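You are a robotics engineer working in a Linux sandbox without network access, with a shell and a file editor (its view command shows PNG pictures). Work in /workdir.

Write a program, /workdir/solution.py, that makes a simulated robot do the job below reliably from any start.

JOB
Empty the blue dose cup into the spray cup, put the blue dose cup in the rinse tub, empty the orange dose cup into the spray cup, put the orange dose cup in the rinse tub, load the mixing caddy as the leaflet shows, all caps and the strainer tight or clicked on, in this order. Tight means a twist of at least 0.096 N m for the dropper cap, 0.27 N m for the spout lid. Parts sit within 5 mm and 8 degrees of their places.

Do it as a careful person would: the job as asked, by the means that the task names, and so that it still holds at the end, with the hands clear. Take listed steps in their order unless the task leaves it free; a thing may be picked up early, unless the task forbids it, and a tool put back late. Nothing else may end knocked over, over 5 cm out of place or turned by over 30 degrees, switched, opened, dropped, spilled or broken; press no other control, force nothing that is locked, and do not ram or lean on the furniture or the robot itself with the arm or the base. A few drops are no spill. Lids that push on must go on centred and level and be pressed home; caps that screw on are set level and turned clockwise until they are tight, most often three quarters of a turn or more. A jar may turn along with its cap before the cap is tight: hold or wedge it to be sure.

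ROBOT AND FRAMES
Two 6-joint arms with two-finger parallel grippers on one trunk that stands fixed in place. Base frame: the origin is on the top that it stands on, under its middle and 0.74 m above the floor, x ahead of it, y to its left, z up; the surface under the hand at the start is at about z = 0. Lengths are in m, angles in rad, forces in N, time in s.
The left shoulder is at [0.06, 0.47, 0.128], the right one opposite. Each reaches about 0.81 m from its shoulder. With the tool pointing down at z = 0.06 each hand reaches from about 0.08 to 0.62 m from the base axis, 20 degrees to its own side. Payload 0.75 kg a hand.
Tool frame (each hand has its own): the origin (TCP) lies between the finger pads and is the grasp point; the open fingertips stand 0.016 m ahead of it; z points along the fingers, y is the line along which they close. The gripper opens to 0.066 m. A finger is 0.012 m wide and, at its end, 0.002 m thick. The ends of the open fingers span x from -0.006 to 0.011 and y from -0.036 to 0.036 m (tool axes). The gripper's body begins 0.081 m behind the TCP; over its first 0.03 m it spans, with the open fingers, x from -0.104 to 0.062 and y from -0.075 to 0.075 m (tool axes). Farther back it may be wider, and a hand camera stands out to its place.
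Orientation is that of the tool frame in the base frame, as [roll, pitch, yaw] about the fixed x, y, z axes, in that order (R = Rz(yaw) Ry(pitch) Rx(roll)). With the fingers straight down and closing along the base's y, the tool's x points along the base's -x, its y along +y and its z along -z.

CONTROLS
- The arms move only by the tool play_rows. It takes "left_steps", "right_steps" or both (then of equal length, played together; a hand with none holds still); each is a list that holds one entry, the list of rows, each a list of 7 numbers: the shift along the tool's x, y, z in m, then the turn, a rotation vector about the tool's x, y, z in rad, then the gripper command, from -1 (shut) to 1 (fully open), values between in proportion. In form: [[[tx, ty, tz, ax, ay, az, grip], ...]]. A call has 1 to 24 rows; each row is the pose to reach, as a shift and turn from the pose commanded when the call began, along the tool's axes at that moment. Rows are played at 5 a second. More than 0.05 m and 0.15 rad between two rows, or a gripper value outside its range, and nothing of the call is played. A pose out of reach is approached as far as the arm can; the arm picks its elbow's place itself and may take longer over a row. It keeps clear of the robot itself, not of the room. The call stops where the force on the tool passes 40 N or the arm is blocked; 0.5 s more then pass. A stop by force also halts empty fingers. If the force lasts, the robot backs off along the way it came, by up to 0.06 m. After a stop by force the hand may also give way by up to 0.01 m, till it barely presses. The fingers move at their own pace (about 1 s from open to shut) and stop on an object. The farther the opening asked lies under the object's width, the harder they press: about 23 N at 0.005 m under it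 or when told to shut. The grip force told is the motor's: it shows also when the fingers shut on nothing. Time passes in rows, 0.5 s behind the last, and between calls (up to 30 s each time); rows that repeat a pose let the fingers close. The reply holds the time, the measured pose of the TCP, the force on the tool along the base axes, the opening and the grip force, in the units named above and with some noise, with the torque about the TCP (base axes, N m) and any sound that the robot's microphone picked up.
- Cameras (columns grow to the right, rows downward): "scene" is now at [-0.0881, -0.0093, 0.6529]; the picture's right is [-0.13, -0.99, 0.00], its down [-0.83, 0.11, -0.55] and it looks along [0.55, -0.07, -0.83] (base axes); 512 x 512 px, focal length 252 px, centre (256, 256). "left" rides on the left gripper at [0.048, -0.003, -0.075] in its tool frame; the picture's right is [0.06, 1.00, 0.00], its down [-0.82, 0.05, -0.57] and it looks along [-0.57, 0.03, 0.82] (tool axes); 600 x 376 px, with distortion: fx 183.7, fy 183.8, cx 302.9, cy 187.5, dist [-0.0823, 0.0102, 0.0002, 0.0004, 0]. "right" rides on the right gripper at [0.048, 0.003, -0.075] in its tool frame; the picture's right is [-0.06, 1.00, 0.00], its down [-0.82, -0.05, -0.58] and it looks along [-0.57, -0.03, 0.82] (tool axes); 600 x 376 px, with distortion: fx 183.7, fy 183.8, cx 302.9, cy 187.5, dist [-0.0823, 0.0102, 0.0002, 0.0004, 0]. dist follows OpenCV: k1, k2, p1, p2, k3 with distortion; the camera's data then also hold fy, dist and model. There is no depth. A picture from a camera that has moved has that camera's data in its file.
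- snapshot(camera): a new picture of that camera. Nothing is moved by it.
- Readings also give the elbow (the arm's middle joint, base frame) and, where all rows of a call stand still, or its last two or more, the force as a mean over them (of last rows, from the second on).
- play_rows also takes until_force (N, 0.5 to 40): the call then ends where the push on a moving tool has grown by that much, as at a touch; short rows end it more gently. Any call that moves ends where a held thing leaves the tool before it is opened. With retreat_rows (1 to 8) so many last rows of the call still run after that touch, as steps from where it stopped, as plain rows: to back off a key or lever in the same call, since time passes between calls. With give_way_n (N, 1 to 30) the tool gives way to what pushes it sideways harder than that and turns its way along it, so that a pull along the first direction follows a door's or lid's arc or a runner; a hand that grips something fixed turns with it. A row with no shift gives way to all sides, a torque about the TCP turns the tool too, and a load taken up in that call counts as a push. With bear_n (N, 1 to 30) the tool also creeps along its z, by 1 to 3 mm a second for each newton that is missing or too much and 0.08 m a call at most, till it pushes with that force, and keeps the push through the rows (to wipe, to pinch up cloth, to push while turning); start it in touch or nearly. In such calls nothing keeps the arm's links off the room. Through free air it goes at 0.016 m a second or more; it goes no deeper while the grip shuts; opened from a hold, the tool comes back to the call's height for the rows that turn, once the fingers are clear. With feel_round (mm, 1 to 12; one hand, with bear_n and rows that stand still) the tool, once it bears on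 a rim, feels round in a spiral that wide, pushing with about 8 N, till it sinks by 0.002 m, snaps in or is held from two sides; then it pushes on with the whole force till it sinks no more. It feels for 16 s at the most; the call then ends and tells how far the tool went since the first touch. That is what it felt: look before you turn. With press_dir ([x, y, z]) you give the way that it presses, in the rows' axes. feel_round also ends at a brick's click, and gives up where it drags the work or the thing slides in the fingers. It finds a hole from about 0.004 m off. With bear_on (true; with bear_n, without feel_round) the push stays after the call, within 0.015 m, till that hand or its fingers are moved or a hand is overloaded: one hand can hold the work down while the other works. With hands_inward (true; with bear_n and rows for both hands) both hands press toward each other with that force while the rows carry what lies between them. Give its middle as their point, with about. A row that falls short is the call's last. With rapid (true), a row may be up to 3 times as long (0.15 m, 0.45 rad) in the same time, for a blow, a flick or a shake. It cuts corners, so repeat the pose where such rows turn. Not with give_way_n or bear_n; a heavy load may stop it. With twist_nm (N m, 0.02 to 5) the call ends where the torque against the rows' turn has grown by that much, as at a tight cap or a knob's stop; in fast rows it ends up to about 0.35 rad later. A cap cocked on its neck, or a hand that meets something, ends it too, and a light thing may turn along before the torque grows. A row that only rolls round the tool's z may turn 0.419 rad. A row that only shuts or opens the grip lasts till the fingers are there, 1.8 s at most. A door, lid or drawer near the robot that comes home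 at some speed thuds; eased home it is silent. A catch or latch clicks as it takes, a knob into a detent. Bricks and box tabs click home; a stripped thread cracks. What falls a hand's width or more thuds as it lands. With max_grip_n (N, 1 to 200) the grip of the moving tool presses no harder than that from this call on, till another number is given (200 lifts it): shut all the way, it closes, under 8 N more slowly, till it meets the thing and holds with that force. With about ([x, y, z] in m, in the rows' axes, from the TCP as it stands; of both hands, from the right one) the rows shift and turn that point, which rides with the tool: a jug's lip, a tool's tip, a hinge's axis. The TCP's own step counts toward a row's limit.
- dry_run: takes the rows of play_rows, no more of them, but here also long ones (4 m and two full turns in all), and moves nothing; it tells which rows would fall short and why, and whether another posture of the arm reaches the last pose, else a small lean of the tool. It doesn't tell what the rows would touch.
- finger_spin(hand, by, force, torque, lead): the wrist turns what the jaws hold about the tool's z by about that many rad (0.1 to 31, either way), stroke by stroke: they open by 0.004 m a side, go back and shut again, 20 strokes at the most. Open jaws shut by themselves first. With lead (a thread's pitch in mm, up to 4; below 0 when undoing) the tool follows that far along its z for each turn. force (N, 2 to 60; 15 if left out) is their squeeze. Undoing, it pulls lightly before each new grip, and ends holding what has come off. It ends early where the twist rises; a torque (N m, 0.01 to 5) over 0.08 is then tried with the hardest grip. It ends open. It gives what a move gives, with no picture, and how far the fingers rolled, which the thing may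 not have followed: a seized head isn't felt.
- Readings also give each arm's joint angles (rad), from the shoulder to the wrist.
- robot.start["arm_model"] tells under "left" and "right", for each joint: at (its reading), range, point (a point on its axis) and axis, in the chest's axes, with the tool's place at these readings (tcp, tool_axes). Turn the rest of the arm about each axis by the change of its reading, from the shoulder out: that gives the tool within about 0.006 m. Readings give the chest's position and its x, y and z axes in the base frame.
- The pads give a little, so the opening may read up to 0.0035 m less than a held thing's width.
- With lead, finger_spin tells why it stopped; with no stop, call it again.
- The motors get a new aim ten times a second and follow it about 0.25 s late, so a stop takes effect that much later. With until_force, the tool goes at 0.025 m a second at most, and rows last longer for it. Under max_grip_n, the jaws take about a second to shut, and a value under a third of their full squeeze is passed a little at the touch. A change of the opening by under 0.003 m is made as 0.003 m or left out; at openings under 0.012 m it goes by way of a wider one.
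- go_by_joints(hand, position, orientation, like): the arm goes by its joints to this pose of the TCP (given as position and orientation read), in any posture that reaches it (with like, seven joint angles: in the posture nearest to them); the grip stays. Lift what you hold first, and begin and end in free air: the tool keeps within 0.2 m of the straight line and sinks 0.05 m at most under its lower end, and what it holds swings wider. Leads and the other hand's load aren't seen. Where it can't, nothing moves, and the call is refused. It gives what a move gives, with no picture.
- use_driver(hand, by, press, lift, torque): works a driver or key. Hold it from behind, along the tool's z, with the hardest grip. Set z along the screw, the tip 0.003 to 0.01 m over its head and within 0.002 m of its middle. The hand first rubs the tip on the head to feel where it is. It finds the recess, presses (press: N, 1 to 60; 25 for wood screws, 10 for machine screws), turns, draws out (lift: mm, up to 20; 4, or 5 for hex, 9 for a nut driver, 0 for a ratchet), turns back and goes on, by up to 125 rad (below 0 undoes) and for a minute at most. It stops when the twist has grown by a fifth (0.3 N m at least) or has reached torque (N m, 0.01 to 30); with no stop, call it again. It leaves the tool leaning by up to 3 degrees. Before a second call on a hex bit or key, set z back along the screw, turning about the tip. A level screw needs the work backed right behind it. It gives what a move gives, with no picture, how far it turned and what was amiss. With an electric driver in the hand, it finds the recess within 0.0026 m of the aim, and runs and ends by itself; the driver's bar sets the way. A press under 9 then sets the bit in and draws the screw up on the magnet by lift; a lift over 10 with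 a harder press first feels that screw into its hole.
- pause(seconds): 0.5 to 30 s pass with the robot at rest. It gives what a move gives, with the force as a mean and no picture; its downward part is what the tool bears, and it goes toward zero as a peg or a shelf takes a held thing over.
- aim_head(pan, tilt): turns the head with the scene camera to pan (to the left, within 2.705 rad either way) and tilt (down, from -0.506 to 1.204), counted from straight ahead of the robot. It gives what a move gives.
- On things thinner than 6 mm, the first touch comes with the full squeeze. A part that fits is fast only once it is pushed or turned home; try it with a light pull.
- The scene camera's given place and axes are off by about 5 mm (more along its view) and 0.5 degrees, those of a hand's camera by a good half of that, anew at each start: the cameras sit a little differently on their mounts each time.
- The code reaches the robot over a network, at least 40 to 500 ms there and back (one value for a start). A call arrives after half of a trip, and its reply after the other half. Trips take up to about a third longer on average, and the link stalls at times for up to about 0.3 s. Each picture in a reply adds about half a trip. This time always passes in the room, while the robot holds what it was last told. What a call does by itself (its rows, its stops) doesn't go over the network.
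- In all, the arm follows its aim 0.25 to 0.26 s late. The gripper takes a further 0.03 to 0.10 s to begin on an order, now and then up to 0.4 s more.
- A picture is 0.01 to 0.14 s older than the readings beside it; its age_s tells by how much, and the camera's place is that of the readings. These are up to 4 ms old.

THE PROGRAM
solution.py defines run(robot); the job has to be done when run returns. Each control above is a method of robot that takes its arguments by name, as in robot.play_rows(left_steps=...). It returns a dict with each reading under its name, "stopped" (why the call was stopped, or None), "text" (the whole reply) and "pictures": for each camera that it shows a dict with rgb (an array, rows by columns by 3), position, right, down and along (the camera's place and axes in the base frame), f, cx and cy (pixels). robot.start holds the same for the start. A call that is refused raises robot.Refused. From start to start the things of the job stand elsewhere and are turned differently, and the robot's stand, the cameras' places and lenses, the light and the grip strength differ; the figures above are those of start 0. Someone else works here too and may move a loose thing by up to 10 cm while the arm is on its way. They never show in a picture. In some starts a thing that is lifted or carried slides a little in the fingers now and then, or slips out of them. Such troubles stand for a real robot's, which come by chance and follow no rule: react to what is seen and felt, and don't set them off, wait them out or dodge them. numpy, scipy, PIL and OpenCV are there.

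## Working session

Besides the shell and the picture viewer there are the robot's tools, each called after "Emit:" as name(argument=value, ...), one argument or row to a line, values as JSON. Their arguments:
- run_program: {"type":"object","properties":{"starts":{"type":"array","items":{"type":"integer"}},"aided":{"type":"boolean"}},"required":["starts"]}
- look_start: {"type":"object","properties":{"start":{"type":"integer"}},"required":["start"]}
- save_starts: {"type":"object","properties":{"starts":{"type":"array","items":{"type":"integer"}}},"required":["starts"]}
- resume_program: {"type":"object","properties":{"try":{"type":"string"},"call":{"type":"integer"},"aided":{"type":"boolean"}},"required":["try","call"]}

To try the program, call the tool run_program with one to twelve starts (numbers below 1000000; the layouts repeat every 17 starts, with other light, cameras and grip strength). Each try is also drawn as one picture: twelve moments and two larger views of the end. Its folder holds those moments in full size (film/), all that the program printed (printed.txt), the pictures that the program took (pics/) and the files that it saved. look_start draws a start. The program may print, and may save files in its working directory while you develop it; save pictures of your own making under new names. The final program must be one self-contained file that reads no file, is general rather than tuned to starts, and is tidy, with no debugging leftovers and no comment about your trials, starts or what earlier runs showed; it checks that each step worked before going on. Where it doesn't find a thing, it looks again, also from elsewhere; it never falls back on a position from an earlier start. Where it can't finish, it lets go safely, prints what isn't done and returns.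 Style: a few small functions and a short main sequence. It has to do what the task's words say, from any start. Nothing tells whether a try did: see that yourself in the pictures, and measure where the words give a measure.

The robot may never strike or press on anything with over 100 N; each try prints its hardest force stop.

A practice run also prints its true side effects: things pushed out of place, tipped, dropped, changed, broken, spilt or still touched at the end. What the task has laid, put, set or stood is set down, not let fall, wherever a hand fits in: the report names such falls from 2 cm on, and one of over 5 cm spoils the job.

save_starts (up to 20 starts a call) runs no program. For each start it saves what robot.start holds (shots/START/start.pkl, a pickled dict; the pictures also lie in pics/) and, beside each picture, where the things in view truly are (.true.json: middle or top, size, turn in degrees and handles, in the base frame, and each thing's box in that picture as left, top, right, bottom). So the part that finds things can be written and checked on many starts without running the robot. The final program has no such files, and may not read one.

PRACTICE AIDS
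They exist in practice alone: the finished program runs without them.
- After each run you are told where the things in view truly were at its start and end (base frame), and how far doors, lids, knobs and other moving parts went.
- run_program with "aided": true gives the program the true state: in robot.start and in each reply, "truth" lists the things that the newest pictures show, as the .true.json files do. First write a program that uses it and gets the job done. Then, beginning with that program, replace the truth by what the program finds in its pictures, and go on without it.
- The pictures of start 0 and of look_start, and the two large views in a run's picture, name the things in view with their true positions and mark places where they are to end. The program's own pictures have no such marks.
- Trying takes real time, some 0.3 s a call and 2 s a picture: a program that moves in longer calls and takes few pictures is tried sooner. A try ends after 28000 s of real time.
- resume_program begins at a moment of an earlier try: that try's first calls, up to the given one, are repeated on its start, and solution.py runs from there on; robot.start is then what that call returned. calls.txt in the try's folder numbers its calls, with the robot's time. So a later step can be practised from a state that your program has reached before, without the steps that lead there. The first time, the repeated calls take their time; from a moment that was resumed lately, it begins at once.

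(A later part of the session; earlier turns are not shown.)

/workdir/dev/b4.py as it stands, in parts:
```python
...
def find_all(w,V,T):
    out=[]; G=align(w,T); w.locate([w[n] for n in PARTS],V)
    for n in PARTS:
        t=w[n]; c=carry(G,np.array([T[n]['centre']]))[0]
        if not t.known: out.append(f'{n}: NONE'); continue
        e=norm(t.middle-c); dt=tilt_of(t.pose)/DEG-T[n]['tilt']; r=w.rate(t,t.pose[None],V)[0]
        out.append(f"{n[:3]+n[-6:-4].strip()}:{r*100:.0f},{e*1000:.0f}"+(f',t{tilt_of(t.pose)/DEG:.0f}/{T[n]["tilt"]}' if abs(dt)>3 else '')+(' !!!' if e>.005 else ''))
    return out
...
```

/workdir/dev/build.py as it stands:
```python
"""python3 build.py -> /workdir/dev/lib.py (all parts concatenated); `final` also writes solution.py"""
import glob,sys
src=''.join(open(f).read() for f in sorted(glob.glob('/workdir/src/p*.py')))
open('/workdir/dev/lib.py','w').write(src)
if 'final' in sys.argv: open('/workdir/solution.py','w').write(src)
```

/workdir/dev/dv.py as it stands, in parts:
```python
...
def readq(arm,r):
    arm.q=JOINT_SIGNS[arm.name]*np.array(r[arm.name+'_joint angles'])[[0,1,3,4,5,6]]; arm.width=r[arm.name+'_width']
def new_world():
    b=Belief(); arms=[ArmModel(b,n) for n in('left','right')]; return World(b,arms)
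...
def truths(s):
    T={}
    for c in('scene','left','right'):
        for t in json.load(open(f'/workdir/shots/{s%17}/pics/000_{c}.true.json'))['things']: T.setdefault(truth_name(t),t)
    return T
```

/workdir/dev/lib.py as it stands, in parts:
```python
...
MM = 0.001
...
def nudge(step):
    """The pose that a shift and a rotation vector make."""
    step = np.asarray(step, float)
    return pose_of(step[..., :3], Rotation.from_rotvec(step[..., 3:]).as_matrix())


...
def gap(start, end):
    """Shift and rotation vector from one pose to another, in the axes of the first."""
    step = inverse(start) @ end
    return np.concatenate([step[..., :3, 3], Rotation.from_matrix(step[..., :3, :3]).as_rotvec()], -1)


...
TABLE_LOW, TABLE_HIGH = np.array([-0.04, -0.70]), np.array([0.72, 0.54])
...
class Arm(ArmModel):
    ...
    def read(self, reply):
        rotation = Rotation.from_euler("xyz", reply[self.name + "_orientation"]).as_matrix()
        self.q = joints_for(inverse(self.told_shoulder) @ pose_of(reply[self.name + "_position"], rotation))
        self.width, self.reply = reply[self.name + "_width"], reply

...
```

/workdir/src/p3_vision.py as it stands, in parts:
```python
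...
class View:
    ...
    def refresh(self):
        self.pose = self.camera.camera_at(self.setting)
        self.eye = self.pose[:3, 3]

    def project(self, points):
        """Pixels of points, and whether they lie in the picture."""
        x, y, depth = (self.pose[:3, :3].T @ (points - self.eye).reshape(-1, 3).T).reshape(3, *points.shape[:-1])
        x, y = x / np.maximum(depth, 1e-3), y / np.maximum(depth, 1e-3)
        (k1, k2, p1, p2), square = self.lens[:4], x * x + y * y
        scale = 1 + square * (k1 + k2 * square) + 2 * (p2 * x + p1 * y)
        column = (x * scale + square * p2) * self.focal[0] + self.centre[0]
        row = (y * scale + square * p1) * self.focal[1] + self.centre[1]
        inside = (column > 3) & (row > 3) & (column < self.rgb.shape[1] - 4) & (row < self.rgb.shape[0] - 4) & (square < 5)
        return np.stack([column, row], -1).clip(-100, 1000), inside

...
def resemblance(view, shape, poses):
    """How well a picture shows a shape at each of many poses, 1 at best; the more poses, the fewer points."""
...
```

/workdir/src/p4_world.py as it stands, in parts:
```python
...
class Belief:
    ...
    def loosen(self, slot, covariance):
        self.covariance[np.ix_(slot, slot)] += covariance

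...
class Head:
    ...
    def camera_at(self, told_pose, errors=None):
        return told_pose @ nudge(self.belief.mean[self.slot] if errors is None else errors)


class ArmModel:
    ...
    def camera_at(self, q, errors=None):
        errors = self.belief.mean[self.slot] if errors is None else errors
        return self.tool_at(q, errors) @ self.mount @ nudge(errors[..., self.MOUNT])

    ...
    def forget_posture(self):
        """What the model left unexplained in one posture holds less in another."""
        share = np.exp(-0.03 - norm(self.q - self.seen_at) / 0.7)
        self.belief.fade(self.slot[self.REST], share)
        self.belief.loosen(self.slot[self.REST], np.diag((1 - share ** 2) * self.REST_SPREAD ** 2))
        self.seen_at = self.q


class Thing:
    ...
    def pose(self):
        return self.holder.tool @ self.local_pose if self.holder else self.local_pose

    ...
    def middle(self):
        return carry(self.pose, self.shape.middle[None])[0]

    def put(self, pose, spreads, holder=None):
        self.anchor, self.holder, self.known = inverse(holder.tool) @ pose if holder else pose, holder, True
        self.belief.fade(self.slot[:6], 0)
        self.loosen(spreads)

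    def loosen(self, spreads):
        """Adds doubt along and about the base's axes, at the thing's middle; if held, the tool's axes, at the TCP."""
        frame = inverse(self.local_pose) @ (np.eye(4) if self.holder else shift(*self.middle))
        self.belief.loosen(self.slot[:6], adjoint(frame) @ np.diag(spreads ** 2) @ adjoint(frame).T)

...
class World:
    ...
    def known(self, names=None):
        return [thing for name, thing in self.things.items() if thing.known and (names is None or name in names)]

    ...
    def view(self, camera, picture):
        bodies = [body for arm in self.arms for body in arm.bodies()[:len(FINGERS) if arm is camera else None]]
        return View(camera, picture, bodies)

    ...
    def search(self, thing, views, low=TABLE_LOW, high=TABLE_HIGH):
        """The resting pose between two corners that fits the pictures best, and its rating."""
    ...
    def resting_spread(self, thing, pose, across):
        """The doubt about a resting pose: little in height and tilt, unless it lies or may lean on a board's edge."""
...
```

```bash
cd /workdir; cat src/p4_world.py
```

```text
# ---------------------------------------------------------------- what is believed about robot and things

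class Belief:
    """Mean and covariance of all unknown errors."""

    def __init__(self):
        self.mean, self.covariance = np.zeros(0), np.zeros((0, 0))

    def add(self, spreads):
        slot = np.arange(len(spreads)) + len(self.mean)
        self.mean, self.covariance = np.pad(self.mean, (0, len(slot))), np.pad(self.covariance, (0, len(slot)))
        self.loosen(slot, np.diag(np.square(spreads)))
        return slot

    def fade(self, slot, share):
        self.mean[slot] *= share
        self.covariance[slot] *= share
        self.covariance[:, slot] *= share

    def loosen(self, slot, covariance):
        self.covariance[np.ix_(slot, slot)] += covariance

    def twists(self, slot, pose_for):
        """How a pose that depends on a slot's errors moves with each error, in the base frame."""
        poses = pose_for(self.mean[slot] + 1e-6 * np.eye(len(slot) + 1, len(slot)))
        twists = np.zeros((6, len(self.mean)))
        twists[:, slot] = adjoint(poses[-1]) @ gap(poses[-1], poses[:-1]).T / 1e-6
        return twists


def spread(across, height, tilt, yaw):
    return np.array([across, across, height, tilt, tilt, yaw])


class Head:
    """The scene camera."""

    def __init__(self, belief):
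        self.belief, self.name, self.gain = belief, "scene", np.ones(3, np.float32)
        self.slot = belief.add(spread(5 * MM, 8 * MM, 0.5 * DEG, 0.5 * DEG))

    def setting(self, told_pose):
        return told_pose

    def camera_at(self, told_pose, errors=None):
        return told_pose @ nudge(self.belief.mean[self.slot] if errors is None else errors)


class ArmModel:
    """Where an arm truly is at given joint readings."""

    BASE, OFFSETS, SAG, REST, MOUNT = (slice(i, i + 6) for i in range(0, 30, 6))
    REST_SPREAD = spread(0.5 * MM, 0.5 * MM, 0.002, 0.002)

    def __init__(self, belief, name):
        self.belief, self.name, self.gain = belief, name, np.ones(3, np.float32)
        self.slot = belief.add(np.r_[spread(5 * MM, 4 * MM, 0.005, 0.005), [0.03] * 6, [0.008] * 6,
                                     self.REST_SPREAD, spread(3 * MM, 3 * MM, 0.006, 0.006)])
        self.told_shoulder, self.mount = shift(*SHOULDERS[name]), camera_mount(name)
        self.q, self.seen_at, self.width = np.zeros(6), np.zeros(6), OPENING

    def setting(self, told_camera):
        return joints_for(inverse(self.told_shoulder) @ told_camera @ inverse(self.mount))

    def links_at(self, q, errors=None):
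        errors = self.belief.mean[self.slot] if errors is None else errors
        shoulder = self.told_shoulder @ nudge(errors[..., self.BASE])
        q = q + errors[..., self.OFFSETS] + errors[..., self.SAG] * gravity_loads(q)
        elbow, _, tool = link_poses(q)
        return shoulder @ turn(Z, q[..., 0]) @ turn(Y, q[..., 1]), shoulder @ elbow, shoulder @ tool @ nudge(errors[..., self.REST])

    def tool_at(self, q, errors=None):
        return self.links_at(q, errors)[2]

    def camera_at(self, q, errors=None):
        errors = self.belief.mean[self.slot] if errors is None else errors
        return self.tool_at(q, errors) @ self.mount @ nudge(errors[..., self.MOUNT])

    def joints_to(self, tool):
        """The readings at which the tool truly has a pose."""
        errors = self.belief.mean[self.slot]
        q = joints_for(inverse(self.told_shoulder @ nudge(errors[self.BASE])) @ tool @ inverse(nudge(errors[self.REST])))
        q = q - errors[self.OFFSETS]
        return q - errors[self.SAG] * gravity_loads(q)

    @property
    def tool(self):
        return self.tool_at(self.q)

    def bodies(self, q=None, width=None):
        """Shapes and poses of fingers, hand and links."""
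        upper_arm, forearm, tool = self.links_at(self.q if q is None else q)
        half = (self.width if width is None else width) / 2
        return ([(shape, tool @ shift(y=sign * half)) for sign, shape in FINGERS] + [(shape, tool) for shape in HAND_BLOCKS]
                + [(FOREARM_BLOCK, forearm), (UPPER_ARM_BLOCK, upper_arm)])

    def forget_posture(self):
        """What the model left unexplained in one posture holds less in another."""
        share = np.exp(-0.03 - norm(self.q - self.seen_at) / 0.7)
        self.belief.fade(self.slot[self.REST], share)
        self.belief.loosen(self.slot[self.REST], np.diag((1 - share ** 2) * self.REST_SPREAD ** 2))
        self.seen_at = self.q


class Thing:
    """A shape with its pose: in the base frame, or in the tool frame of the arm that holds it."""

    def __init__(self, belief, name, shape):
        self.belief, self.name, self.shape = belief, name, shape
        self.slot = belief.add(np.r_[np.zeros(6), 4 * MM])
        self.anchor, self.holder, self.known, self.seated = np.eye(4), None, False, False

    @property
    def local_pose(self):
        return self.anchor @ nudge(self.belief.mean[self.slot[:6]])

    @property
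    def pose(self):
        return self.holder.tool @ self.local_pose if self.holder else self.local_pose

    @property
    def middle(self):
        return carry(self.pose, self.shape.middle[None])[0]

    def put(self, pose, spreads, holder=None):
        self.anchor, self.holder, self.known = inverse(holder.tool) @ pose if holder else pose, holder, True
        self.belief.fade(self.slot[:6], 0)
        self.loosen(spreads)

    def loosen(self, spreads):
        """Adds doubt along and about the base's axes, at the thing's middle; if held, the tool's axes, at the TCP."""
        frame = inverse(self.local_pose) @ (np.eye(4) if self.holder else shift(*self.middle))
        self.belief.loosen(self.slot[:6], adjoint(frame) @ np.diag(spreads ** 2) @ adjoint(frame).T)

    def twists(self):
        """How its pose, and the level of a liquid in it, move with each error."""
        twists = np.zeros((7, len(self.belief.mean)))
        if self.holder:
            twists[:6] = self.belief.twists(self.holder.slot, lambda errors: self.holder.tool_at(self.holder.q, errors))
        twists[:6, self.slot[:6]], twists[6, self.slot[6]] = adjoint(self.pose), 1
        return twists

    def placed(self, outline):
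        """Outline points in the base frame, with a liquid's surface level."""
        pose, points = self.pose, outline["point"].copy()
        rise = self.belief.mean[self.slot[6]] - points[:, :2] @ pose[2, :2] / max(pose[2, 2], 0.5)
        points[:, 2] += outline["liquid"] * rise
        return carry(pose, points)


class World:
    """All things, and the ways to correct and find them in pictures."""

    def __init__(self, belief, arms):
        self.belief, self.arms, self.head = belief, arms, Head(belief)
        self.unseen_height = 0.17
        self.things = {name: Thing(belief, name, shape) for name, shape in {**FLATS, **PARTS}.items()}

    def __getitem__(self, name):
        return self.things[name]

    def known(self, names=None):
        return [thing for name, thing in self.things.items() if thing.known and (names is None or name in names)]

    def bodies(self, without=()):
        return FIXTURES + [(thing.shape, thing.pose) for thing in self.known() if thing not in without]

    def view(self, camera, picture):
        bodies = [body for arm in self.arms for body in arm.bodies()[:len(FINGERS) if arm is camera else None]]
        return View(camera, picture, bodies)

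    def visible_outline(self, view, thing):
        pose = thing.pose
        outline = thing.shape.outline(carry(inverse(pose), view.eye[None])[0])
        outline = outline[view.project(carry(pose, outline["point"]))[1]]
        outline = outline[~hidden(view.eye, carry(pose, outline["point"]), [(thing.shape, pose)], -0.5 * MM)]
        return outline[~hidden(view.eye, thing.placed(outline), view.robot_bodies + self.bodies([thing]), 1.5 * MM)]

    def measure(self, view, thing, outline, camera_twists, zoom, blur):
        """Finds the edges near a thing's outline, and how they would move with its pose against the camera."""
        points, rotation = thing.placed(outline), thing.pose[:3, :3]
        pixels = view.project(points)[0]
        slopes = np.stack([view.project(points + 1e-5 * axis)[0] - pixels for axis in np.eye(3)], -1) / 1e-5
        tangents, outward = ((slopes @ (outline[field] @ rotation.T)[..., None])[..., 0] for field in ("tangent", "outward"))
        normals = unit(tangents)[:, ::-1] * (1, -1)
        normals *= np.where((normals * outward).sum(-1, keepdims=True) < 0, -1, 1)
        pulls = (normals[:, None] @ slopes)[:, 0]
        rows = np.c_[pulls, np.cross(points, pulls), outline["liquid"] * (pulls @ rotation[:, 2])]
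        twists = thing.twists() - np.pad(camera_twists, ((0, 1), (0, 0)))
        frame = np.pad(adjoint(shift(*thing.middle)), (0, 1))
        floor = frame @ np.diag(np.r_[spread(blur, blur, *[0.1 * MM / thing.shape.reach + 2 * blur] * 2), 0] ** 2) @ frame.T
        doubt = np.sqrt(np.abs(((rows @ (twists @ self.belief.covariance @ twists.T + floor)) * rows).sum(-1)))
        reach = np.maximum(np.minimum(1.5 + 2.5 * doubt, 28) * zoom, 2)
        return Sighting(rows, twists, floor, reach, *find_edges(view, outline, pixels, normals, reach))

    def correct(self, view, things, keep_robot=False):
        """Fits the belief to the outlines of things in a picture; gives for each the share that was found."""
        belief, prior, zoom, settled = self.belief, self.belief.mean.copy(), 1.0, 0
        view.refresh()
        camera_twists = belief.twists(view.camera.slot, lambda errors: view.camera.camera_at(view.setting, errors))
        camera_twists, blur = (0 * camera_twists, 1.2 * MM) if keep_robot else (camera_twists, 0.15 * MM)
        for round_number in range(12):
            if round_number % 2 == 0:
                outlines = {thing: self.visible_outline(view, thing) for thing in things}
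            sightings = {thing: self.measure(view, thing, outline, camera_twists, zoom, blur)
                         for thing, outline in outlines.items() if len(outline) >= 10}
            if not sightings:
                return {}
            start = belief.mean.copy()
            for sharpness in (0.4, 1, 1):
                parts = [sighting.evidence(belief.mean - start, start - prior, sharpness) for sighting in sightings.values()]
                information, pull = (sum(part) for part in zip(*parts))
                covariance = np.linalg.solve(np.eye(len(prior)) + belief.covariance @ information, belief.covariance)
                belief.mean = prior + covariance @ pull
            view.refresh()
            zoom *= 0.62
            settled += all(sighting.reach.max() <= 2 for sighting in sightings.values())
            if settled == 2:
                break
        belief.covariance = (covariance + covariance.T) / 2
        return {thing: sighting.found_share() for thing, sighting in sightings.items()}

    def floor_under(self, points, without=()):
        """Height of what a thing would stand on at these places."""
        floor = np.zeros(points.shape[:-1])
        for flat in self.known(FLOOR_HEIGHTS):
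            if flat not in without:
                local = carry(inverse(flat.pose), points)[..., :2]
                floor = np.maximum(floor, FLOOR_HEIGHTS[flat.name] * (np.abs(local) < flat.shape.corners[0, 2, :2]).all(-1))
        return floor

    def resting(self, thing, spots, lying):
        """Poses of a thing that stands or lies with its middle over spots, given as x, y and heading."""
        poses = shift(spots[:, 0], spots[:, 1]) @ turn(Z, spots[:, 2])
        if thing.name in FLATS:
            return poses
        poses = poses @ turn(Y, lying * np.pi / 2) @ shift(*-thing.shape.middle)
        poses[:, 2, 3] += self.floor_under(spots) + np.where(lying, thing.shape.radius, thing.shape.height / 2)
        return poses

    def rate(self, thing, poses, views):
        """How well the pictures that should show it agree with a thing at each pose."""
        shape, others = thing.shape, self.bodies([thing])
        middles = carry(poses, shape.opaque.middle[None] if thing.name in PARTS else UP[None] * shape.height)[:, 0]
        total, weights = np.zeros(len(poses)), np.zeros(len(poses))
        for view in views:
            seen = np.nonzero(view.project(middles)[1])[0]
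            if thing.name in PARTS:
                seen = seen[~hidden(view.eye, middles[seen], view.robot_bodies + others, 0)]
            if len(seen):
                weight = np.clip(view.focal[0] * shape.reach / norm(middles[seen] - view.eye) / 12, 0, 1)
                total[seen] += weight * resemblance(view, shape, poses[seen])
                weights[seen] += weight
        return total / (weights + 0.05 * len(views))

    def likely_spots(self, thing, views, low, high, lying):
        """Places between two corners where the pictures show one of the thing's colours and nothing else stands."""
        shape = thing.shape.opaque
        step = np.clip(shape.reach / 5, 3 * MM, 7 * MM)
        spots = grid(np.arange(low[0], high[0], step), np.arange(low[1], high[1], step), [0])
        middles = carry(self.resting(thing, spots, lying), shape.middle[None])[:, 0]
        hits, looks = np.zeros(len(spots)), np.zeros(len(spots))
        for view in views:
            shades, inside = view.shades_at(middles)
            hits, looks = hits + colour_table()[shades, np.unique(shape.colours)[:, None]].max(0) * inside, looks + inside
        chosen = hits > 0.25 * looks
        if thing.name in PARTS:
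            chosen[chosen] = clearance(middles[chosen], self.bodies([thing])) > 0.6 * min(shape.radius, shape.height / 2)
        return spots[chosen]

    def search(self, thing, views, low=TABLE_LOW, high=TABLE_HIGH):
        """The resting pose between two corners that fits the pictures best, and its rating."""
        random, best = np.random.default_rng(0), (None, 0.0)
        for lying, headings in WAYS_TO_REST.get(thing.name, STANDING_OR_LYING):
            spots = self.likely_spots(thing, views, low, high, lying)
            spots = (spots[:, None] + np.outer(headings, UP)).reshape(-1, 3)
            if not len(spots):
                continue
            spots = spots[random.permutation(len(spots))[:20000]]
            for scatter in (1, 0.6, 0.3, 0):
                poses = self.resting(thing, spots, lying)
                ratings = self.rate(thing, poses, views)
                leaders = spots[np.argsort(-ratings)[:int(3 + 27 * scatter)]]
                jitter = scatter * random.normal(size=(20, len(leaders), 3)) * (3 * MM, 3 * MM, 3 * MM / thing.shape.reach)
                spots = np.concatenate([leaders, (leaders + jitter).reshape(-1, 3)])
            if ratings.max() - 0.04 * lying > best[1]:
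                best = poses[ratings.argmax()], ratings.max() - 0.04 * lying
        return best

    def locate(self, things, views, least=0.3, low=TABLE_LOW, high=TABLE_HIGH):
        """Finds things anew; the clearest takes its place first, and those who wanted the same place search again."""
        for thing in things:
            thing.known = False
        finds = {thing: self.search(thing, views, low, high) for thing in things}
        while finds:
            thing = max(finds, key=lambda candidate: finds[candidate][1])
            pose, rating = finds.pop(thing)
            if rating < least:
                return
            thing.put(pose, self.resting_spread(thing, pose, (3 if len(views) > 2 else 6) * MM))
            for view in sorted(views, key=lambda view: norm(view.eye - thing.middle))[:8][::-1]:
                self.correct(view, [thing], keep_robot=True)
            for rival, (pose, _) in finds.items():
                if pose is not None and clearance(carry(pose, rival.shape.skin), [(thing.shape, thing.pose)]).min() < -2 * MM:
                    finds[rival] = self.search(rival, views, low, high)

    def resting_spread(self, thing, pose, across):
        """The doubt about a resting pose: little in height and tilt, unless it lies or may lean on a board's edge."""
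        if thing.name in FLATS:
            return spread(across, 0.05 * MM, 0.0005, across / thing.shape.reach)
        floors = self.floor_under(pose[:3, 3] + (thing.shape.radius + 4 * MM) * circle(16))
        if tilt_of(pose) < 45 * DEG and np.ptp(floors) == 0:
            return spread(across, 0.2 * MM, 0.2 * DEG, 0)
        return spread(across, 3 * MM, min(6 * MM / thing.shape.reach, 12 * DEG), across / thing.shape.reach)


@dataclass
class Sighting:
    """The edges found near one thing's outline in one picture."""
    rows: np.ndarray
    twists: np.ndarray
    floor: np.ndarray
    reach: np.ndarray
    offsets: np.ndarray
    sureness: np.ndarray

    def evidence(self, since_search, before_search, sharpness):
        """Information matrix and vector; edges far from the present fit count little."""
        scale = self.reach / 4
        misfit = sharpness * (self.offsets - self.rows @ (self.twists @ since_search)) / scale
        weighted = self.rows.T * self.sureness / (1 + misfit ** 2) / scale ** 2
        information = weighted @ self.rows
        soften = np.linalg.inv(np.eye(7) + information @ self.floor)
        pull = weighted @ self.offsets + information @ self.twists @ before_search
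        return self.twists.T @ soften @ information @ self.twists, self.twists.T @ soften @ pull

    def found_share(self):
        return np.mean((np.abs(self.offsets) < 1) & (self.sureness > 0.08)), len(self.offsets)


def clearance(points, bodies):
    """Distance from points to the nearest of the bodies, up to 4 cm."""
    flat = points.reshape(-1, 3)
    distance = np.full(len(flat), 0.04)
    for shape, pose in bodies:
        near = np.nonzero(norm(flat - (pose[:3, :3] @ shape.middle + pose[:3, 3])) < shape.reach + 0.04)[0]
        distance[near] = np.minimum(distance[near], shape.distance(carry(inverse(pose), flat[near])))
    return distance.reshape(points.shape[:-1])
```

```bash
cd /workdir; cat src/p5_motion.py; cat dev/dv.py dev/survey0.py dev/b4.py; sed -n 1,200p dev/kin0.py | grep -n "class Rec" -A 30
```

```text
# ---------------------------------------------------------------- moving an arm

STIFFNESS = np.array([43, 265, 227, 10, 37, 10])
HOME = np.array([0, -0.45, 1.65, 0, 1.9, 0])


def subdivided(waypoints, pace):
    """The joint waypoints after the first, with more between them so that the tool steps no farther than the pace."""
    steps = []
    for start, end in zip(waypoints[:-1], waypoints[1:]):
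        tools = link_poses(np.linspace(start, end, 9))[2]
        ways = gap(tools[:-1], tools[1:])
        count = 8 * max(norm(ways[:, :3]).max(), norm(ways[:, 3:]).max() / 3, np.abs(end - start).max() / 50) / pace
        steps.append(np.linspace(start, end, int(count) + 2)[1:])
    return np.concatenate(steps)


def straight(start, end, spacing=0.01):
    """Poses on the straight way from one pose to another, the first left out."""
    way = gap(start, end)
    count = int(max(norm(way[:3]), norm(way[3:]) / 8) / spacing) + 1
    return start @ nudge(np.linspace(0, 1, count + 1)[1:, None] * way)


class Arm(ArmModel):
    """Drives an arm so that it comes to rest where it should, in spite of its joints' friction."""

    def __init__(self, robot, belief, name):
        super().__init__(belief, name)
        self.robot, self.opening, self.learned = robot, OPENING, np.zeros((2, 6))
        self.read(robot.start)
        self.command = None

    def read(self, reply):
        rotation = Rotation.from_euler("xyz", reply[self.name + "_orientation"]).as_matrix()
        self.q = joints_for(inverse(self.told_shoulder) @ pose_of(reply[self.name + "_position"], rotation))
        self.width, self.reply = reply[self.name + "_width"], reply

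    def told_tool(self, q):
        return self.told_shoulder @ link_poses(q)[2]

    def take_command(self):
        """Makes the robot's commanded pose known again by commanding the pose that the arm has."""
        self.command, tool = self.q, self.told_tool(self.q)
        self.read(self.robot.go_by_joints(hand=self.name, position=tool[:3, 3].tolist(),
                                          orientation=Rotation.from_matrix(tool[:3, :3]).as_euler("xyz").tolist()))

    def send(self, commands, **options):
        """Plays joint commands as rows; false if the robot stopped on the way."""
        commands = subdivided([self.command, *commands], 0.044)
        for first in range(0, len(commands), 24):
            batch = commands[first:first + 24]
            rows = np.c_[gap(self.told_tool(self.command), self.told_tool(batch)), np.full(len(batch), 2 * self.opening / OPENING - 1)]
            self.read(self.robot.play_rows(**{self.name + "_steps": [rows.tolist()]}, **options))
            self.command = batch[-1]
            if self.reply["stopped"]:
                self.take_command()
                return False
        return True

    def leads(self, q):
        """How far a command has to lie beyond a joint to move it down and up."""
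        shoulder = 0.030 * np.sin(q[1] + q[2]) + 0.036 * np.sin(q[1] + UPPER_BEND)
        return self.learned + [[-0.0035, -max(shoulder, 0.008), -0.018, -0.003, -0.005, -0.004], [0.0035, -0.002, 0.006, 0.003, 0.005, 0.004]]

    def jacobian(self):
        """Shift and turn of the TCP, in the base's axes, for each joint."""
        tools = self.told_tool(self.q + 1e-6 * np.eye(7, 6))
        return np.kron(np.eye(2), tools[-1, :3, :3]) @ gap(tools[-1], tools[:-1]).T / 1e-6

    def follow(self, waypoints, pace=0.035, free=True, push=(0, 0, 0)):
        """Goes through joint waypoints. In free air it learns the friction; in touch it can push with a force."""
        bias = self.jacobian()[:3].T @ push / STIFFNESS
        lead, way, previous, commands = self.command - self.q, np.zeros(6), self.q, []
        for q in subdivided([self.q, *waypoints], pace):
            moves = np.abs(q - previous) > (0.0004, 0.0004, 0.0005, 0.001, 0.001, 0.002)
            way, previous = np.where(moves, np.sign(q - previous), way), np.where(moves, q, previous)
            down, up = self.leads(q) + bias
            lead = np.where(way > 0, up, np.where(way < 0, down, np.clip(lead, down, up)))
            commands.append(q + lead)
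        arrived = self.send(commands + commands[-1:] * 2)
        if arrived and free:
            self.learned = np.clip(self.learned + 0.7 * np.array([way < 0, way > 0]) * (q - self.q), -0.02, 0.02)
        return arrived

    def glide(self, tool, pace=0.02, **options):
        """Moves the tool on a straight line."""
        path = self.joints_to(straight(self.tool, tool, min(pace, 0.01)))
        if (limit_room(path) < -0.08).any():
            raise Trouble(f"the {self.name} arm cannot reach there")
        return self.follow(path, pace, **options)

    def settle(self, tool, tolerance, point=(0, 0, 0), pace=0.02):
        """Goes straight to a pose and corrects until a point of the tool is near enough to where it should be."""
        for _ in range(6):
            if not self.glide(tool, pace):
                raise Trouble(f"the {self.name} arm met something")
            way = gap(tool, self.tool)
            if norm(way[:3] + np.cross(way[3:], point)) < tolerance and norm(way[3:]) < 15 * tolerance:
                break

    def set_fingers(self, opening, force=200):
        self.opening = np.clip(opening, 0, OPENING)
        self.send([self.command] * 4, max_grip_n=force)


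def limit_room(q):
    """How far joints stay inside their limits."""
    return np.minimum(q - JOINTS_LOW, JOINTS_HIGH - q).min(-1)


def room(world, arm, q, width=None, load=None, without=()):
    """For each set of joint readings, the gap between the arm, with a load (thing, pose in the tool), and all else."""
    bodies = arm.bodies(q, width)[:-1]
    points = [carry(pose, shape.skin) for shape, pose in bodies]
    padding = [np.full(len(shape.skin), 0 if i < len(FINGERS) else 5 * MM) for i, (shape, _) in enumerate(bodies)]
    without = [*without, *(thing for thing in world.known() if thing.holder is arm)]
    if load:
        points.append(carry(arm.tool_at(q) @ load[1], load[0].shape.skin))
        padding.append(np.zeros(len(load[0].shape.skin)))
        without.append(load[0])
    points = np.concatenate(points, -2)
    other_arm = [body for other in world.arms if other is not arm for body in other.bodies()]
    gaps = np.minimum(clearance(points, world.bodies(without) + other_arm), points[..., 2] - world.unseen_height)
    return (np.minimum(gaps, TABLE_HIGH[0] - points[..., 0]) - np.concatenate(padding)).min(-1)


def effort(start, end):
    return norm((end - start) * (1, 1, 0.8, 0.4, 0.4, 0.2))


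def plan_path(world, arm, goal, load=None, upright=False):
    """Joint waypoints to a goal that keep clear of everything, and keep a load upright if asked."""
    margin = np.clip(room(world, arm, np.array([arm.q, goal]), load=load) - 2 * MM, -0.01, 0.02)

    def clear(waypoints):
        path = subdivided([arm.q, *waypoints], 0.02)
        tools = arm.tool_at(path)
        if upright and tilt_of(tools @ load[1]).max() > 22 * DEG:
            return False
        from_ends = norm(tools[:, None, :3, 3] - [arm.tool[:3, 3], tools[-1, :3, 3]])
        needed = np.minimum((margin + 0.2 * np.maximum(from_ends - 0.01, 0)).min(-1), 0.02)
        return all((room(world, arm, path[first::4], load=load) >= needed[first::4]).all() for first in range(min(4, len(path))))

    if clear([goal]):
        return [goal]
    routes = [[*route, goal] for route in detours(arm, goal, upright) if limit_room(np.array(route)).min() > -0.05]
    routes.sort(key=lambda route: effort(np.array([arm.q, *route[:-1]]), np.array(route)).sum())
    for route in routes[:150]:
        if clear(route):
            return route
    raise Trouble(f"no clear way for the {arm.name} arm")


def detours(arm, goal, upright):
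    """Ways round: up from the start, over a place nearer to the arm or higher, and down to the goal."""
    random, (start, end) = np.random.default_rng(0), arm.tool_at(np.array([arm.q, goal]))
    for _ in range(300):
        first, last = (arm.joints_to(shift(z=random.uniform(0, 0.16)) @ tool) for tool in (start, end))
        middle = arm.tool_at((first + last) / 2)
        if upright:
            swing = Rotation.from_matrix(middle[:3, :3] @ start[:3, :3].T).as_euler("zyx")[0]
            middle = pose_of(middle[:3, 3], (turn(Z, swing) @ start)[:3, :3])
        middle[:3, 3] += random.normal(size=3) * (0.05, 0.05, 0.04) + (0, 0, 0.04)
        route = [q for q in (first, arm.joints_to(middle), last) if random.random() < 0.7]
        yield route or [HOME]


def travel(world, arm, goal, upright=False):
    """Moves an arm by its joints to a goal, round all that stands in the way."""
    load = next(((thing, thing.local_pose) for thing in world.known() if thing.holder is arm), None)
    if not arm.follow(plan_path(world, arm, goal, load, upright), 0.022 if load else 0.035):
        raise Trouble(f"the {arm.name} arm met something")


def viewpoint(world, arm, target, distance, earlier=()):
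    """Joint readings from which the hand's camera sees a point, if possible unlike the earlier ones."""
    tilt, heading, roll = grid(np.array([5, 20, 35, 50, 62]) * DEG, np.arange(0, 360, 30) * DEG, np.arange(0, 360, 45) * DEG).T
    tools = shift(*target) @ turn(Z, heading) @ turn(Y, np.pi - tilt) @ turn(Z, roll) @ shift(-0.02, 0, -distance)
    q = arm.joints_to(tools)
    q = q[(limit_room(q) > 0.05) & (np.abs(q[:, 3]) < 1.7) & (np.abs(q[:, 5]) < 2.3)]
    cost = effort(arm.q, q)
    if len(earlier):
        cost -= 2 * norm(q[:, None] - np.array(earlier)).min(-1).clip(0, 1.5)
    bodies = [(shape, pose) for shape, pose in world.bodies() if shape.distance(carry(inverse(pose), target[None])) > 0.01]
    for candidate in q[np.argsort(cost)]:
        if not hidden(arm.camera_at(candidate)[:3, 3], target[None], bodies, 0.01)[0] and room(world, arm, candidate) > 0.025:
            return candidate
    raise Trouble(f"the {arm.name} arm finds no place to look from")
# dev helpers on top of lib
import pickle,json,time,sys
sys.path.insert(0,'/workdir/dev')
import lib
from lib import *
np.set_printoptions(precision=4,suppress=True,linewidth=200)
def tile(ims,n,path):
    h,w=max(i.shape[0] for i in ims),max(i.shape[1] for i in ims); W=np.zeros((h*((len(ims)+n-1)//n),w*n,3),np.uint8)
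    for j,im in enumerate(ims): W[j//n*h:j//n*h+im.shape[0],j%n*w:j%n*w+im.shape[1]]=im
    cv2.imwrite(path,W[...,::-1])
def readq(arm,r):
    arm.q=JOINT_SIGNS[arm.name]*np.array(r[arm.name+'_joint angles'])[[0,1,3,4,5,6]]; arm.width=r[arm.name+'_width']
def new_world():
    b=Belief(); arms=[ArmModel(b,n) for n in('left','right')]; return World(b,arms)
def overlay(w,view,s=1,robot=False,crop=None):
    A=np.array([[s,0,(s-1)/2],[0,s,(s-1)/2]],float); size=(int(view.rgb.shape[1]*s),int(view.rgb.shape[0]*s))
    if crop is not None:
        c=view.project(crop[0])[0]; s=crop[2]/(2*crop[1]*view.focal[0]/norm(crop[0]-view.eye)); A=np.array([[s,0,crop[2]/2-s*c[0]],[0,s,crop[2]/2-s*c[1]]]); size=(crop[2],crop[2])
    im=cv2.warpAffine(view.rgb,A,size,flags=cv2.INTER_CUBIC)
    def dots(P,c):
        uv,ok=view.project(P)
        for u in (uv[ok]@A[:,:2].T+A[:,2]).round().astype(int):
            if 0<=u[0]<size[0] and 0<=u[1]<size[1]: im[u[1]:u[1]+1+(s>2.5),u[0]:u[0]+1+(s>2.5)]=c
    for t in w.known(): dots(t.placed(w.visible_outline(view,t)),(255,0,255))
    if robot:
        for sh,p in view.robot_bodies+FIXTURES: dots(carry(p,sh.skin),(255,255,0))
    return im
def truth_name(t):
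    n=t['name'].replace(' dropper','').replace('paint strainer','strainer').replace('mixing ','').replace(' inside','')
    if n=='dropper cap': n={29:'orange cap',27:'blue cap',25:'black cap'}[round(t['size'][0]*1000)]
    return n
def truths(s):
    T={}
    for c in('scene','left','right'):
        for t in json.load(open(f'/workdir/shots/{s%17}/pics/000_{c}.true.json'))['things']: T.setdefault(truth_name(t),t)
    return T
from dv import *
from kin0 import Rec
def run(robot):
    R=Rec(robot); c=Cell(R); w=c.world; t0=time.time()
    try:
        for a in c.arms: a.follow([HOME])
        v0=c.picture(w.head)
        for n in FLATS:
            t=w[n]; lo,hi=TABLE_LOW.copy(),TABLE_HIGH.copy()
            if n=='cup board': lo[1]=w['caddy'].pose[1,3]
            if n=='bottle board': hi[1]=w['caddy'].pose[1,3]
            if n=='leaflet': lo[0]=.35
            p,r=w.search(t,[v0],lo,hi); t.put(p,w.resting_spread(t,p,.008))
        w.correct(v0,w.known())
        for t in w.known(): t.loosen(w.resting_spread(t,t.pose,.004))
        for a,s in zip(c.arms,(1,-1)):
            E=[]
            for x,y,d in((.33,.12,.27),(.48,.25,.27),(.33,.38,.25),(.15,.2,.25),(.2,.02,.25),(.42,.05,.26),(.33,.05,.3),(.35,.25,.33)):
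                try:
                    q=viewpoint(w,a,np.array([x,y*s,0]),d,E); E.append(q); travel(w,a,q)
                except Trouble as e: print(e); continue
                a.forget_posture(); v=c.picture(a); f=w.correct(v,w.known())
                print(a.name,q.round(2),(1000*(a.q-q)).round(0),{t.name[:5]:float(round(x[0],2)) for t,x in f.items()},file=open('out.txt','a'))
            travel(w,a,HOME)
    finally:
        R.save(); print(round(time.time()-t0),round(time.process_time()))
from dv import *
import glob
def replay(path):
    log=pickle.load(open(path+'/log.pkl','rb')); w=new_world(); V=[]
    for n,k,r in log:
        if 'left_joint angles' in r:
            for a in w.arms: readq(a,r)
        if n=='snapshot':
            if k['camera']=='scene':
                v=w.view(w.head,r['pictures']['scene']); R=[]
                for nm in FLATS:
                    t=w[nm]; lo,hi=TABLE_LOW.copy(),TABLE_HIGH.copy()
                    if nm=='cup board': lo[1]=w['caddy'].pose[1,3]
                    if nm=='bottle board': hi[1]=w['caddy'].pose[1,3]
                    if nm=='leaflet': lo[0]=.35
                    p,rt=w.search(t,[v],lo,hi); t.put(p,w.resting_spread(t,p,.008)); R.append(round(rt*100))
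                w.correct(v,w.known())
                for t in w.known(): t.loosen(w.resting_spread(t,t.pose,.004))
                w.flatr=R
            else:
                a=w.arms[k['camera']=='right']; a.forget_posture(); v=w.view(a,r['pictures'][a.name]); v.f=w.correct(v,w.known())
            V.append(v)
    w.correct(V[0],w.known())
    for v in V: v.refresh()
    return w,V
def align(w,T):
    A=np.array([w[n].middle[:2] for n in('caddy','cup board','rinse tub') if n in T]); B=np.array([T[n].get('centre',T[n].get('top'))[:2] for n in('caddy','cup board','rinse tub') if n in T])
    yaw=np.arctan2(w['caddy'].pose[1,0],w['caddy'].pose[0,0])-np.radians(T['caddy']['yaw']+90)
    if len(A)>1: a,b=A-A.mean(0),B-B.mean(0); yaw=np.arctan2((b[:,0]*a[:,1]-b[:,1]*a[:,0]).sum(),(a*b).sum())
    return shift(*A.mean(0))@turn(Z,yaw)@shift(*-B.mean(0))
def find_all(w,V,T):
    out=[]; G=align(w,T); w.locate([w[n] for n in PARTS],V)
    for n in PARTS:
        t=w[n]; c=carry(G,np.array([T[n]['centre']]))[0]
        if not t.known: out.append(f'{n}: NONE'); continue
        e=norm(t.middle-c); dt=tilt_of(t.pose)/DEG-T[n]['tilt']; r=w.rate(t,t.pose[None],V)[0]
        out.append(f"{n[:3]+n[-6:-4].strip()}:{r*100:.0f},{e*1000:.0f}"+(f',t{tilt_of(t.pose)/DEG:.0f}/{T[n]["tilt"]}' if abs(dt)>3 else '')+(' !!!' if e>.005 else ''))
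    return out
if __name__=='__main__':
    S={}
    for path in sorted(glob.glob('../runs/00[67]_start*'))[int(sys.argv[1])::2]:
        s=int(path.split('start')[1]); T=truths(s); t0=time.time(); w,V=replay(path); t1=time.time()
        out=find_all(w,V,T)
        print(s,w.flatr,'minshare',round(min(x[0] for v in V[1:] for t,x in v.f.items() if t.name=='caddy' and x[1]>40),2),round(t1-t0),round(time.time()-t1),' '.join(out),flush=True)
        if 'pal' in sys.argv:
            for v in V:
                v.refresh()
                for t in w.known():
                    if t.name in PARTS and norm(t.middle-T[t.name]['centre'])>.012: continue
                    E=w.visible_outline(v,t); E=E[E['inner']!=CLEAR]
                    if not len(E): continue
                    P=t.placed(E); px=v.project(P)[0]; R=t.pose[:3,:3]; tg=unit(v.project(P+1e-4*E['tangent']@R.T)[0]-px); nn=tg[:,::-1]*(1,-1); nn*=np.sign(((v.project(P+1e-4*E['outward']@R.T)[0]-px)*nn).sum(1))[:,None]
                    st=v.strips(px,nn,np.array([-2.5,3.])); 
                    if v.focal[0]*t.shape.reach/norm(v.eye-t.middle)<6: continue
                    for c in np.unique(E['inner']): S.setdefault((int(c),t.name),[]).append(st[E['inner']==c,0])
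                    if t.name in('caddy','cup board'): S.setdefault((TABLE,'table'),[]).append(st[E['outer']==OTHER,1])
    if S: pickle.dump({k:np.concatenate(v) for k,v in S.items()},open('pal.pkl','wb'))
39:class Rec:
40-    def __init__(s,robot):
41-        s.r=robot; s.log=[]; s.start=robot.start; s.Refused=robot.Refused; s.log.append(('start',{},robot.start))
42-    def __getattr__(s,n):
43-        def f(**k):
44-            r=getattr(s.r,n)(**k); s.log.append((n,k,r)); return r
45-        return f
46-    def save(s):
47-        import pickle; pickle.dump(s.log,open('log.pkl','wb'))
48-class Mv:
49-    def __init__(s,robot,h):
50-        s.r=robot; s.h=h; s.g=1; s.last=robot.start
51-        T=pose(robot.start,h); s.sync(T)
52-    def sync(s,T):
53-        s.last=s.r.go_by_joints(hand=s.h,position=T[:3,3].tolist(),orientation=Rot.from_matrix(T[:3,:3]).as_euler('xyz').tolist()); s.cmd=T
54-    def q(s): return canon(s.h,s.last[s.h+'_joint angles'])
55-    def play(s,Ts,**k):
56-        for i in range(0,len(Ts),24):
57-            ch=Ts[i:i+24]
58-            s.last=s.r.play_rows(**{s.h+'_steps':[[row(s.cmd,T,s.g) for T in ch]]},**k); s.cmd=ch[-1]
59-            if s.last['stopped']: print('STOP',s.last['stopped'])
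60-    def goq(s,q):
61-        q0=min(ik(s.h,s.cmd),key=lambda x:np.abs(x-s.q()).sum())
62-        n=1
63-        while True:
64-            Ts=[fk(s.h,q0+(q-q0)*i/n) for i in range(n+1)]
65-            rs=[row(a,b,0) for a,b in zip(Ts,Ts[1:])]
66-            if all(np.linalg.norm(r[:3])<.04 and np.linalg.norm(r[3:6])<.13 for r in rs): break
67-            n+=1
68-        s.play(Ts[1:]+[Ts[-1]]*2)
```

View /workdir/start0/pics/000_scene.png

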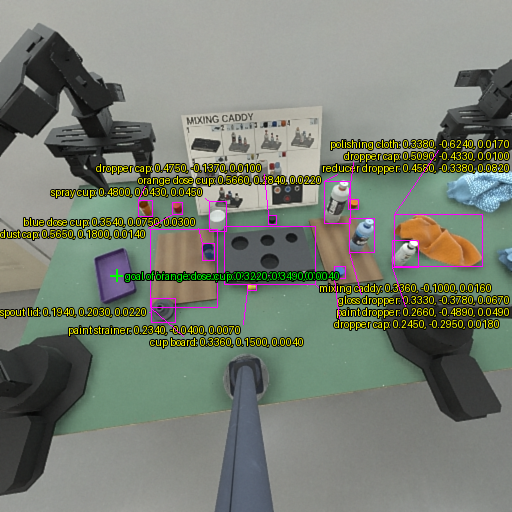

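```bash
cd /workdir; python3 - <<'EOF'
import re
p='src/p4_world.py'; s=open(p).read()
s=s.replace('''    def loosen(self, slot, covariance):
        self.covariance[np.ix_(slot, slot)] += covariance
''','''    def loosen(self, slot, covariance):
        self.covariance[np.ix_(slot, slot)] += covariance

    def saved(self):
        return self.mean.copy(), self.covariance.copy()

    def restore(self, saved):
        self.mean, self.covariance = saved[0].copy(), saved[1].copy()
''')
s=s.replace('''    def correct(self, view, things, keep_robot=False):
        """Fits the belief to the outlines of things in a picture; gives for each the share that was found."""
        belief, prior, zoom, settled = self.belief, self.belief.mean.copy(), 1.0, 0
        view.refresh()
        camera_twists = belief.twists(view.camera.slot, lambda errors: view.camera.camera_at(view.setting, errors))
        camera_twists, blur = (0 * camera_twists, 1.2 * MM) if keep_robot else (camera_twists, 0.15 * MM)
''','''    def rough_fit(self, view, things, slot):
        """The errors in a slot, drawn from the belief, that make things resemble a picture best."""
        random, covariance = np.random.default_rng(0), self.belief.covariance[np.ix_(slot, slot)]
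        twists = {thing: (thing.twists()[:6] - view.twists())[:, slot] for thing in things}
        leaders = np.zeros((30, len(slot)))
        for scatter in (1, 0.4, 0.2, 0.1):
            draws = leaders + scatter * random.multivariate_normal(0 * leaders[0], covariance, (22, len(leaders)), check_valid="ignore")
            draws = draws.reshape(-1, len(slot))
            ratings = sum(resemblance(view, thing.shape, nudge(draws @ twist.T) @ thing.pose) for thing, twist in twists.items())
            leaders = draws[np.argsort(-ratings)[np.arange(30) // 3]]
        return self.belief.mean[slot] + leaders[0]

    def correct(self, view, things, keep_robot=False, vague_slot=None):
        """Fits the belief to the outlines of things in a picture; gives for each the share that was found."""
        belief, prior, zoom, settled = self.belief, self.belief.mean.copy(), 1.0, 0
        view.refresh()
        if vague_slot is not None:
            belief.mean[vague_slot], zoom = self.rough_fit(view, things, vague_slot), 0.4
            view.refresh()
        camera_twists, blur = (0 * view.twists(), 1.2 * MM) if keep_robot else (view.twists(), 0.15 * MM)
''')
s=s.replace('''            if not sightings:
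                return {}
''','''            if not sightings:
                belief.mean = prior
                return {}
''')
open(p,'w').write(s)
p='src/p3_vision.py'; s=open(p).read()
s=s.replace('''    def project(self, points):''','''    def twists(self):
        return self.camera.belief.twists(self.camera.slot, lambda errors: self.camera.camera_at(self.setting, errors))

    def project(self, points):''')
open(p,'w').write(s)
EOF
cd dev; python3 build.py; cat > b5.py <<'EOF'
from dv import *
import glob
from b4 import align,find_all
CAL=['caddy','cup board','bottle board','rinse tub']
def replay(path):
    log=pickle.load(open(path+'/log.pkl','rb')); w=new_world(); V=[]; cnt={'left':0,'right':0}
    for n,k,r in log:
        if 'left_joint angles' in r:
            for a in w.arms: readq(a,r)
        if n=='snapshot':
            if k['camera']=='scene':
                v=w.view(w.head,r['pictures']['scene']); R=[]
                for nm in CAL:
                    t=w[nm]; lo,hi=TABLE_LOW.copy(),TABLE_HIGH.copy()
                    if nm=='cup board': lo[1]=w['caddy'].pose[1,3]
                    if nm=='bottle board': hi[1]=w['caddy'].pose[1,3]
                    p,rt=w.search(t,[v],lo,hi); t.put(p,w.resting_spread(t,p,.008)); R.append(round(rt*100))
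                w.correct(v,w.known())
                for t in w.known(): t.loosen(w.resting_spread(t,t.pose,.004))
                w.flatr=R
            else:
                a=w.arms[k['camera']=='right']; a.forget_posture(); v=w.view(a,r['pictures'][a.name]); cnt[a.name]+=1
                v.f=w.correct(v,w.known(),vague_slot=a.slot if cnt[a.name]<=3 else None)
            V.append(v)
    w.correct(V[0],w.known())
    for v in V: v.refresh()
    return w,V
if __name__=='__main__':
    for path in sorted(glob.glob('../runs/00[67]_start*'))[int(sys.argv[1])::2]:
        s=int(path.split('start')[1]); T=truths(s); t0=time.time(); w,V=replay(path); t1=time.time()
        p,r=w.search(w['leaflet'],V,np.array([w['caddy'].middle[0]+.08,-.4]),np.array([.7,.4])); w['leaflet'].put(p,w.resting_spread(w['leaflet'],p,.005)); t2=time.time()
        for v in V: w.correct(v,[w['leaflet']],keep_robot=True)
        g=gap(w['caddy'].pose,w['leaflet'].pose); g0=gap(w['caddy'].pose,p)
        print(s,w.flatr,'leaflet',round(r,2),g0[[0,1,5]],g[[0,1,5]],round(t2-t1),'caddy shares',[int(100*x[0]) for v in V[1:] for t,x in v.f.items() if t.name=='caddy' and x[1]>40],round(t1-t0))
        out=find_all(w,V,T)
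        print('    ',' '.join(out),flush=True)
        pickle.dump((w,V),open(f'/tmp/wv{s}.pkl','wb'))
EOF
export OMP_NUM_THREADS=1; (python3 b5.py 0 > /tmp/o0 2>&1 & python3 b5.py 1 > /tmp/o1 2>&1; wait); cat /tmp/o0 /tmp/o1
```

```text
6 [92, 80, 87, 95] leaflet 0.52 [ 0.1861  0.0107 -0.0646] [ 0.1871  0.0117 -0.0744] 2 caddy shares [94, 98, 100, 99, 98, 100, 100, 98, 100, 97, 97, 100, 100, 100] 4
     reded:58,3 glog:55,3 paip:73,4 spray:76,2 bluse:84,2 orase:71,3 spout:45,3 orage:84,3 bluue:77,2 black:65,2 dusst:80,1 strra:56,8,t0/82 !!!
10 [89, 87, 74, 92] leaflet 0.51 [ 0.1921 -0.0453 -0.0511] [ 0.1931 -0.0465 -0.0344] 1 caddy shares [84, 97, 95, 91, 99, 98, 97, 100, 99, 98, 100, 99, 98] 4
     reded:57,2 glog:47,3 paip:72,2 spray:73,1 bluse:83,2 orase:65,2 spout:45,1 orage:70,1 bluue:73,2 black:73,1 dusst:78,5 strra:68,1
16 [93, 90, 79, 93] leaflet 0.5 [ 0.2064  0.0019 -0.0254] [ 0.2072  0.0018 -0.0223] 1 caddy shares [99, 99, 93, 100, 100, 98, 98, 97, 96, 100, 99, 98, 100] 3
     reded:48,3 glog:47,3 paip:66,2 spray:74,1 bluse:79,5 orase:71,2 spout:48,0 orage:61,2 bluue:78,2 black:59,1 dusst:82,1 strra:50,1
4 [85, 89, 76, 89] leaflet 0.49 [0.2061 0.0151 0.1215] [0.2077 0.0126 0.1209] 1 caddy shares [94, 90, 98, 96, 97, 98, 77, 100, 98, 99, 97, 96, 99] 3
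     reded:56,2 glog:52,3 paip:63,4 spray:71,2 bluse:82,0 orase:77,0 spout:39,1 orage:55,4 bluue:76,2 black:50,5,t0/90 dusst:81,2 strra:67,2
9 [82, 69, 64, 86] leaflet 0.52 [ 0.1893 -0.0257 -0.0234] [ 0.1904 -0.0259 -0.0203] 1 caddy shares [94, 97, 100, 99, 97, 99, 98, 96, 95, 98, 97, 96, 98, 90] 3
     reded:56,2 glog:44,3 paip:68,3 spray:72,1 bluse:63,4 orase:64,4 spout:48,1 orage:56,1 bluue:80,2 black:63,3,t82/27 dusst:76,2 strra:62,2
1 [86, 88, 82, 95] leaflet 0.49 [0.1932 0.0172 0.0425] [0.1944 0.0178 0.0317] 2 caddy shares [94, 100, 100, 97, 99, 99, 99, 97, 98, 99, 99, 97, 99] 4
     reded:49,2 glog:51,3 paip:77,3 spray:78,1 bluse:78,3 orase:78,3 spout:47,2 orage:40,11,t119/29 !!! bluue:82,2 black:58,3 dusst:83,2 strra:64,2,t116/82
12 [87, 82, 85, 94] leaflet 0.51 [ 0.1863  0.0021 -0.0275] [ 0.1869 -0.0011 -0.0257] 2 caddy shares [96, 94, 100, 100, 99, 100, 99, 97, 100, 92, 97, 94, 86, 98] 5
     reded:42,2 glog:52,2 paip:59,3 spray:79,0 bluse:80,4 orase:83,1 spout:48,2 orage:47,3,t81/0 bluue:76,2 black:58,2 dusst:87,2 strra:72,2
2 [86, 84, 82, 90] leaflet 0.44 [ 0.1996  0.0169 -0.0735] [ 0.2007  0.0182 -0.0695] 1 caddy shares [98, 98, 93, 98, 93, 100, 92, 100, 98, 97, 96, 99, 97] 3
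     reded:59,2 glog:57,2 paip:69,3 spray:74,1 bluse:82,3 orase:70,2 spout:45,2 orage:65,4 bluue:84,2 black:67,2 dusst:82,1 strra:69,2
5 [85, 81, 83, 86] leaflet 0.55 [ 0.178   0.0236 -0.0063] [ 0.18    0.025  -0.0104] 1 caddy shares [91, 95, 98, 98, 97, 99, 100, 99, 97, 90, 96, 99, 93] 3
     reded:53,2 glog:52,3 paip:74,4 spray:75,2 bluse:83,4 orase:71,2 spout:43,6,t4/0 !!! orage:68,2 bluue:80,2 black:59,3 dusst:79,1,t93/89 strra:60,1
```

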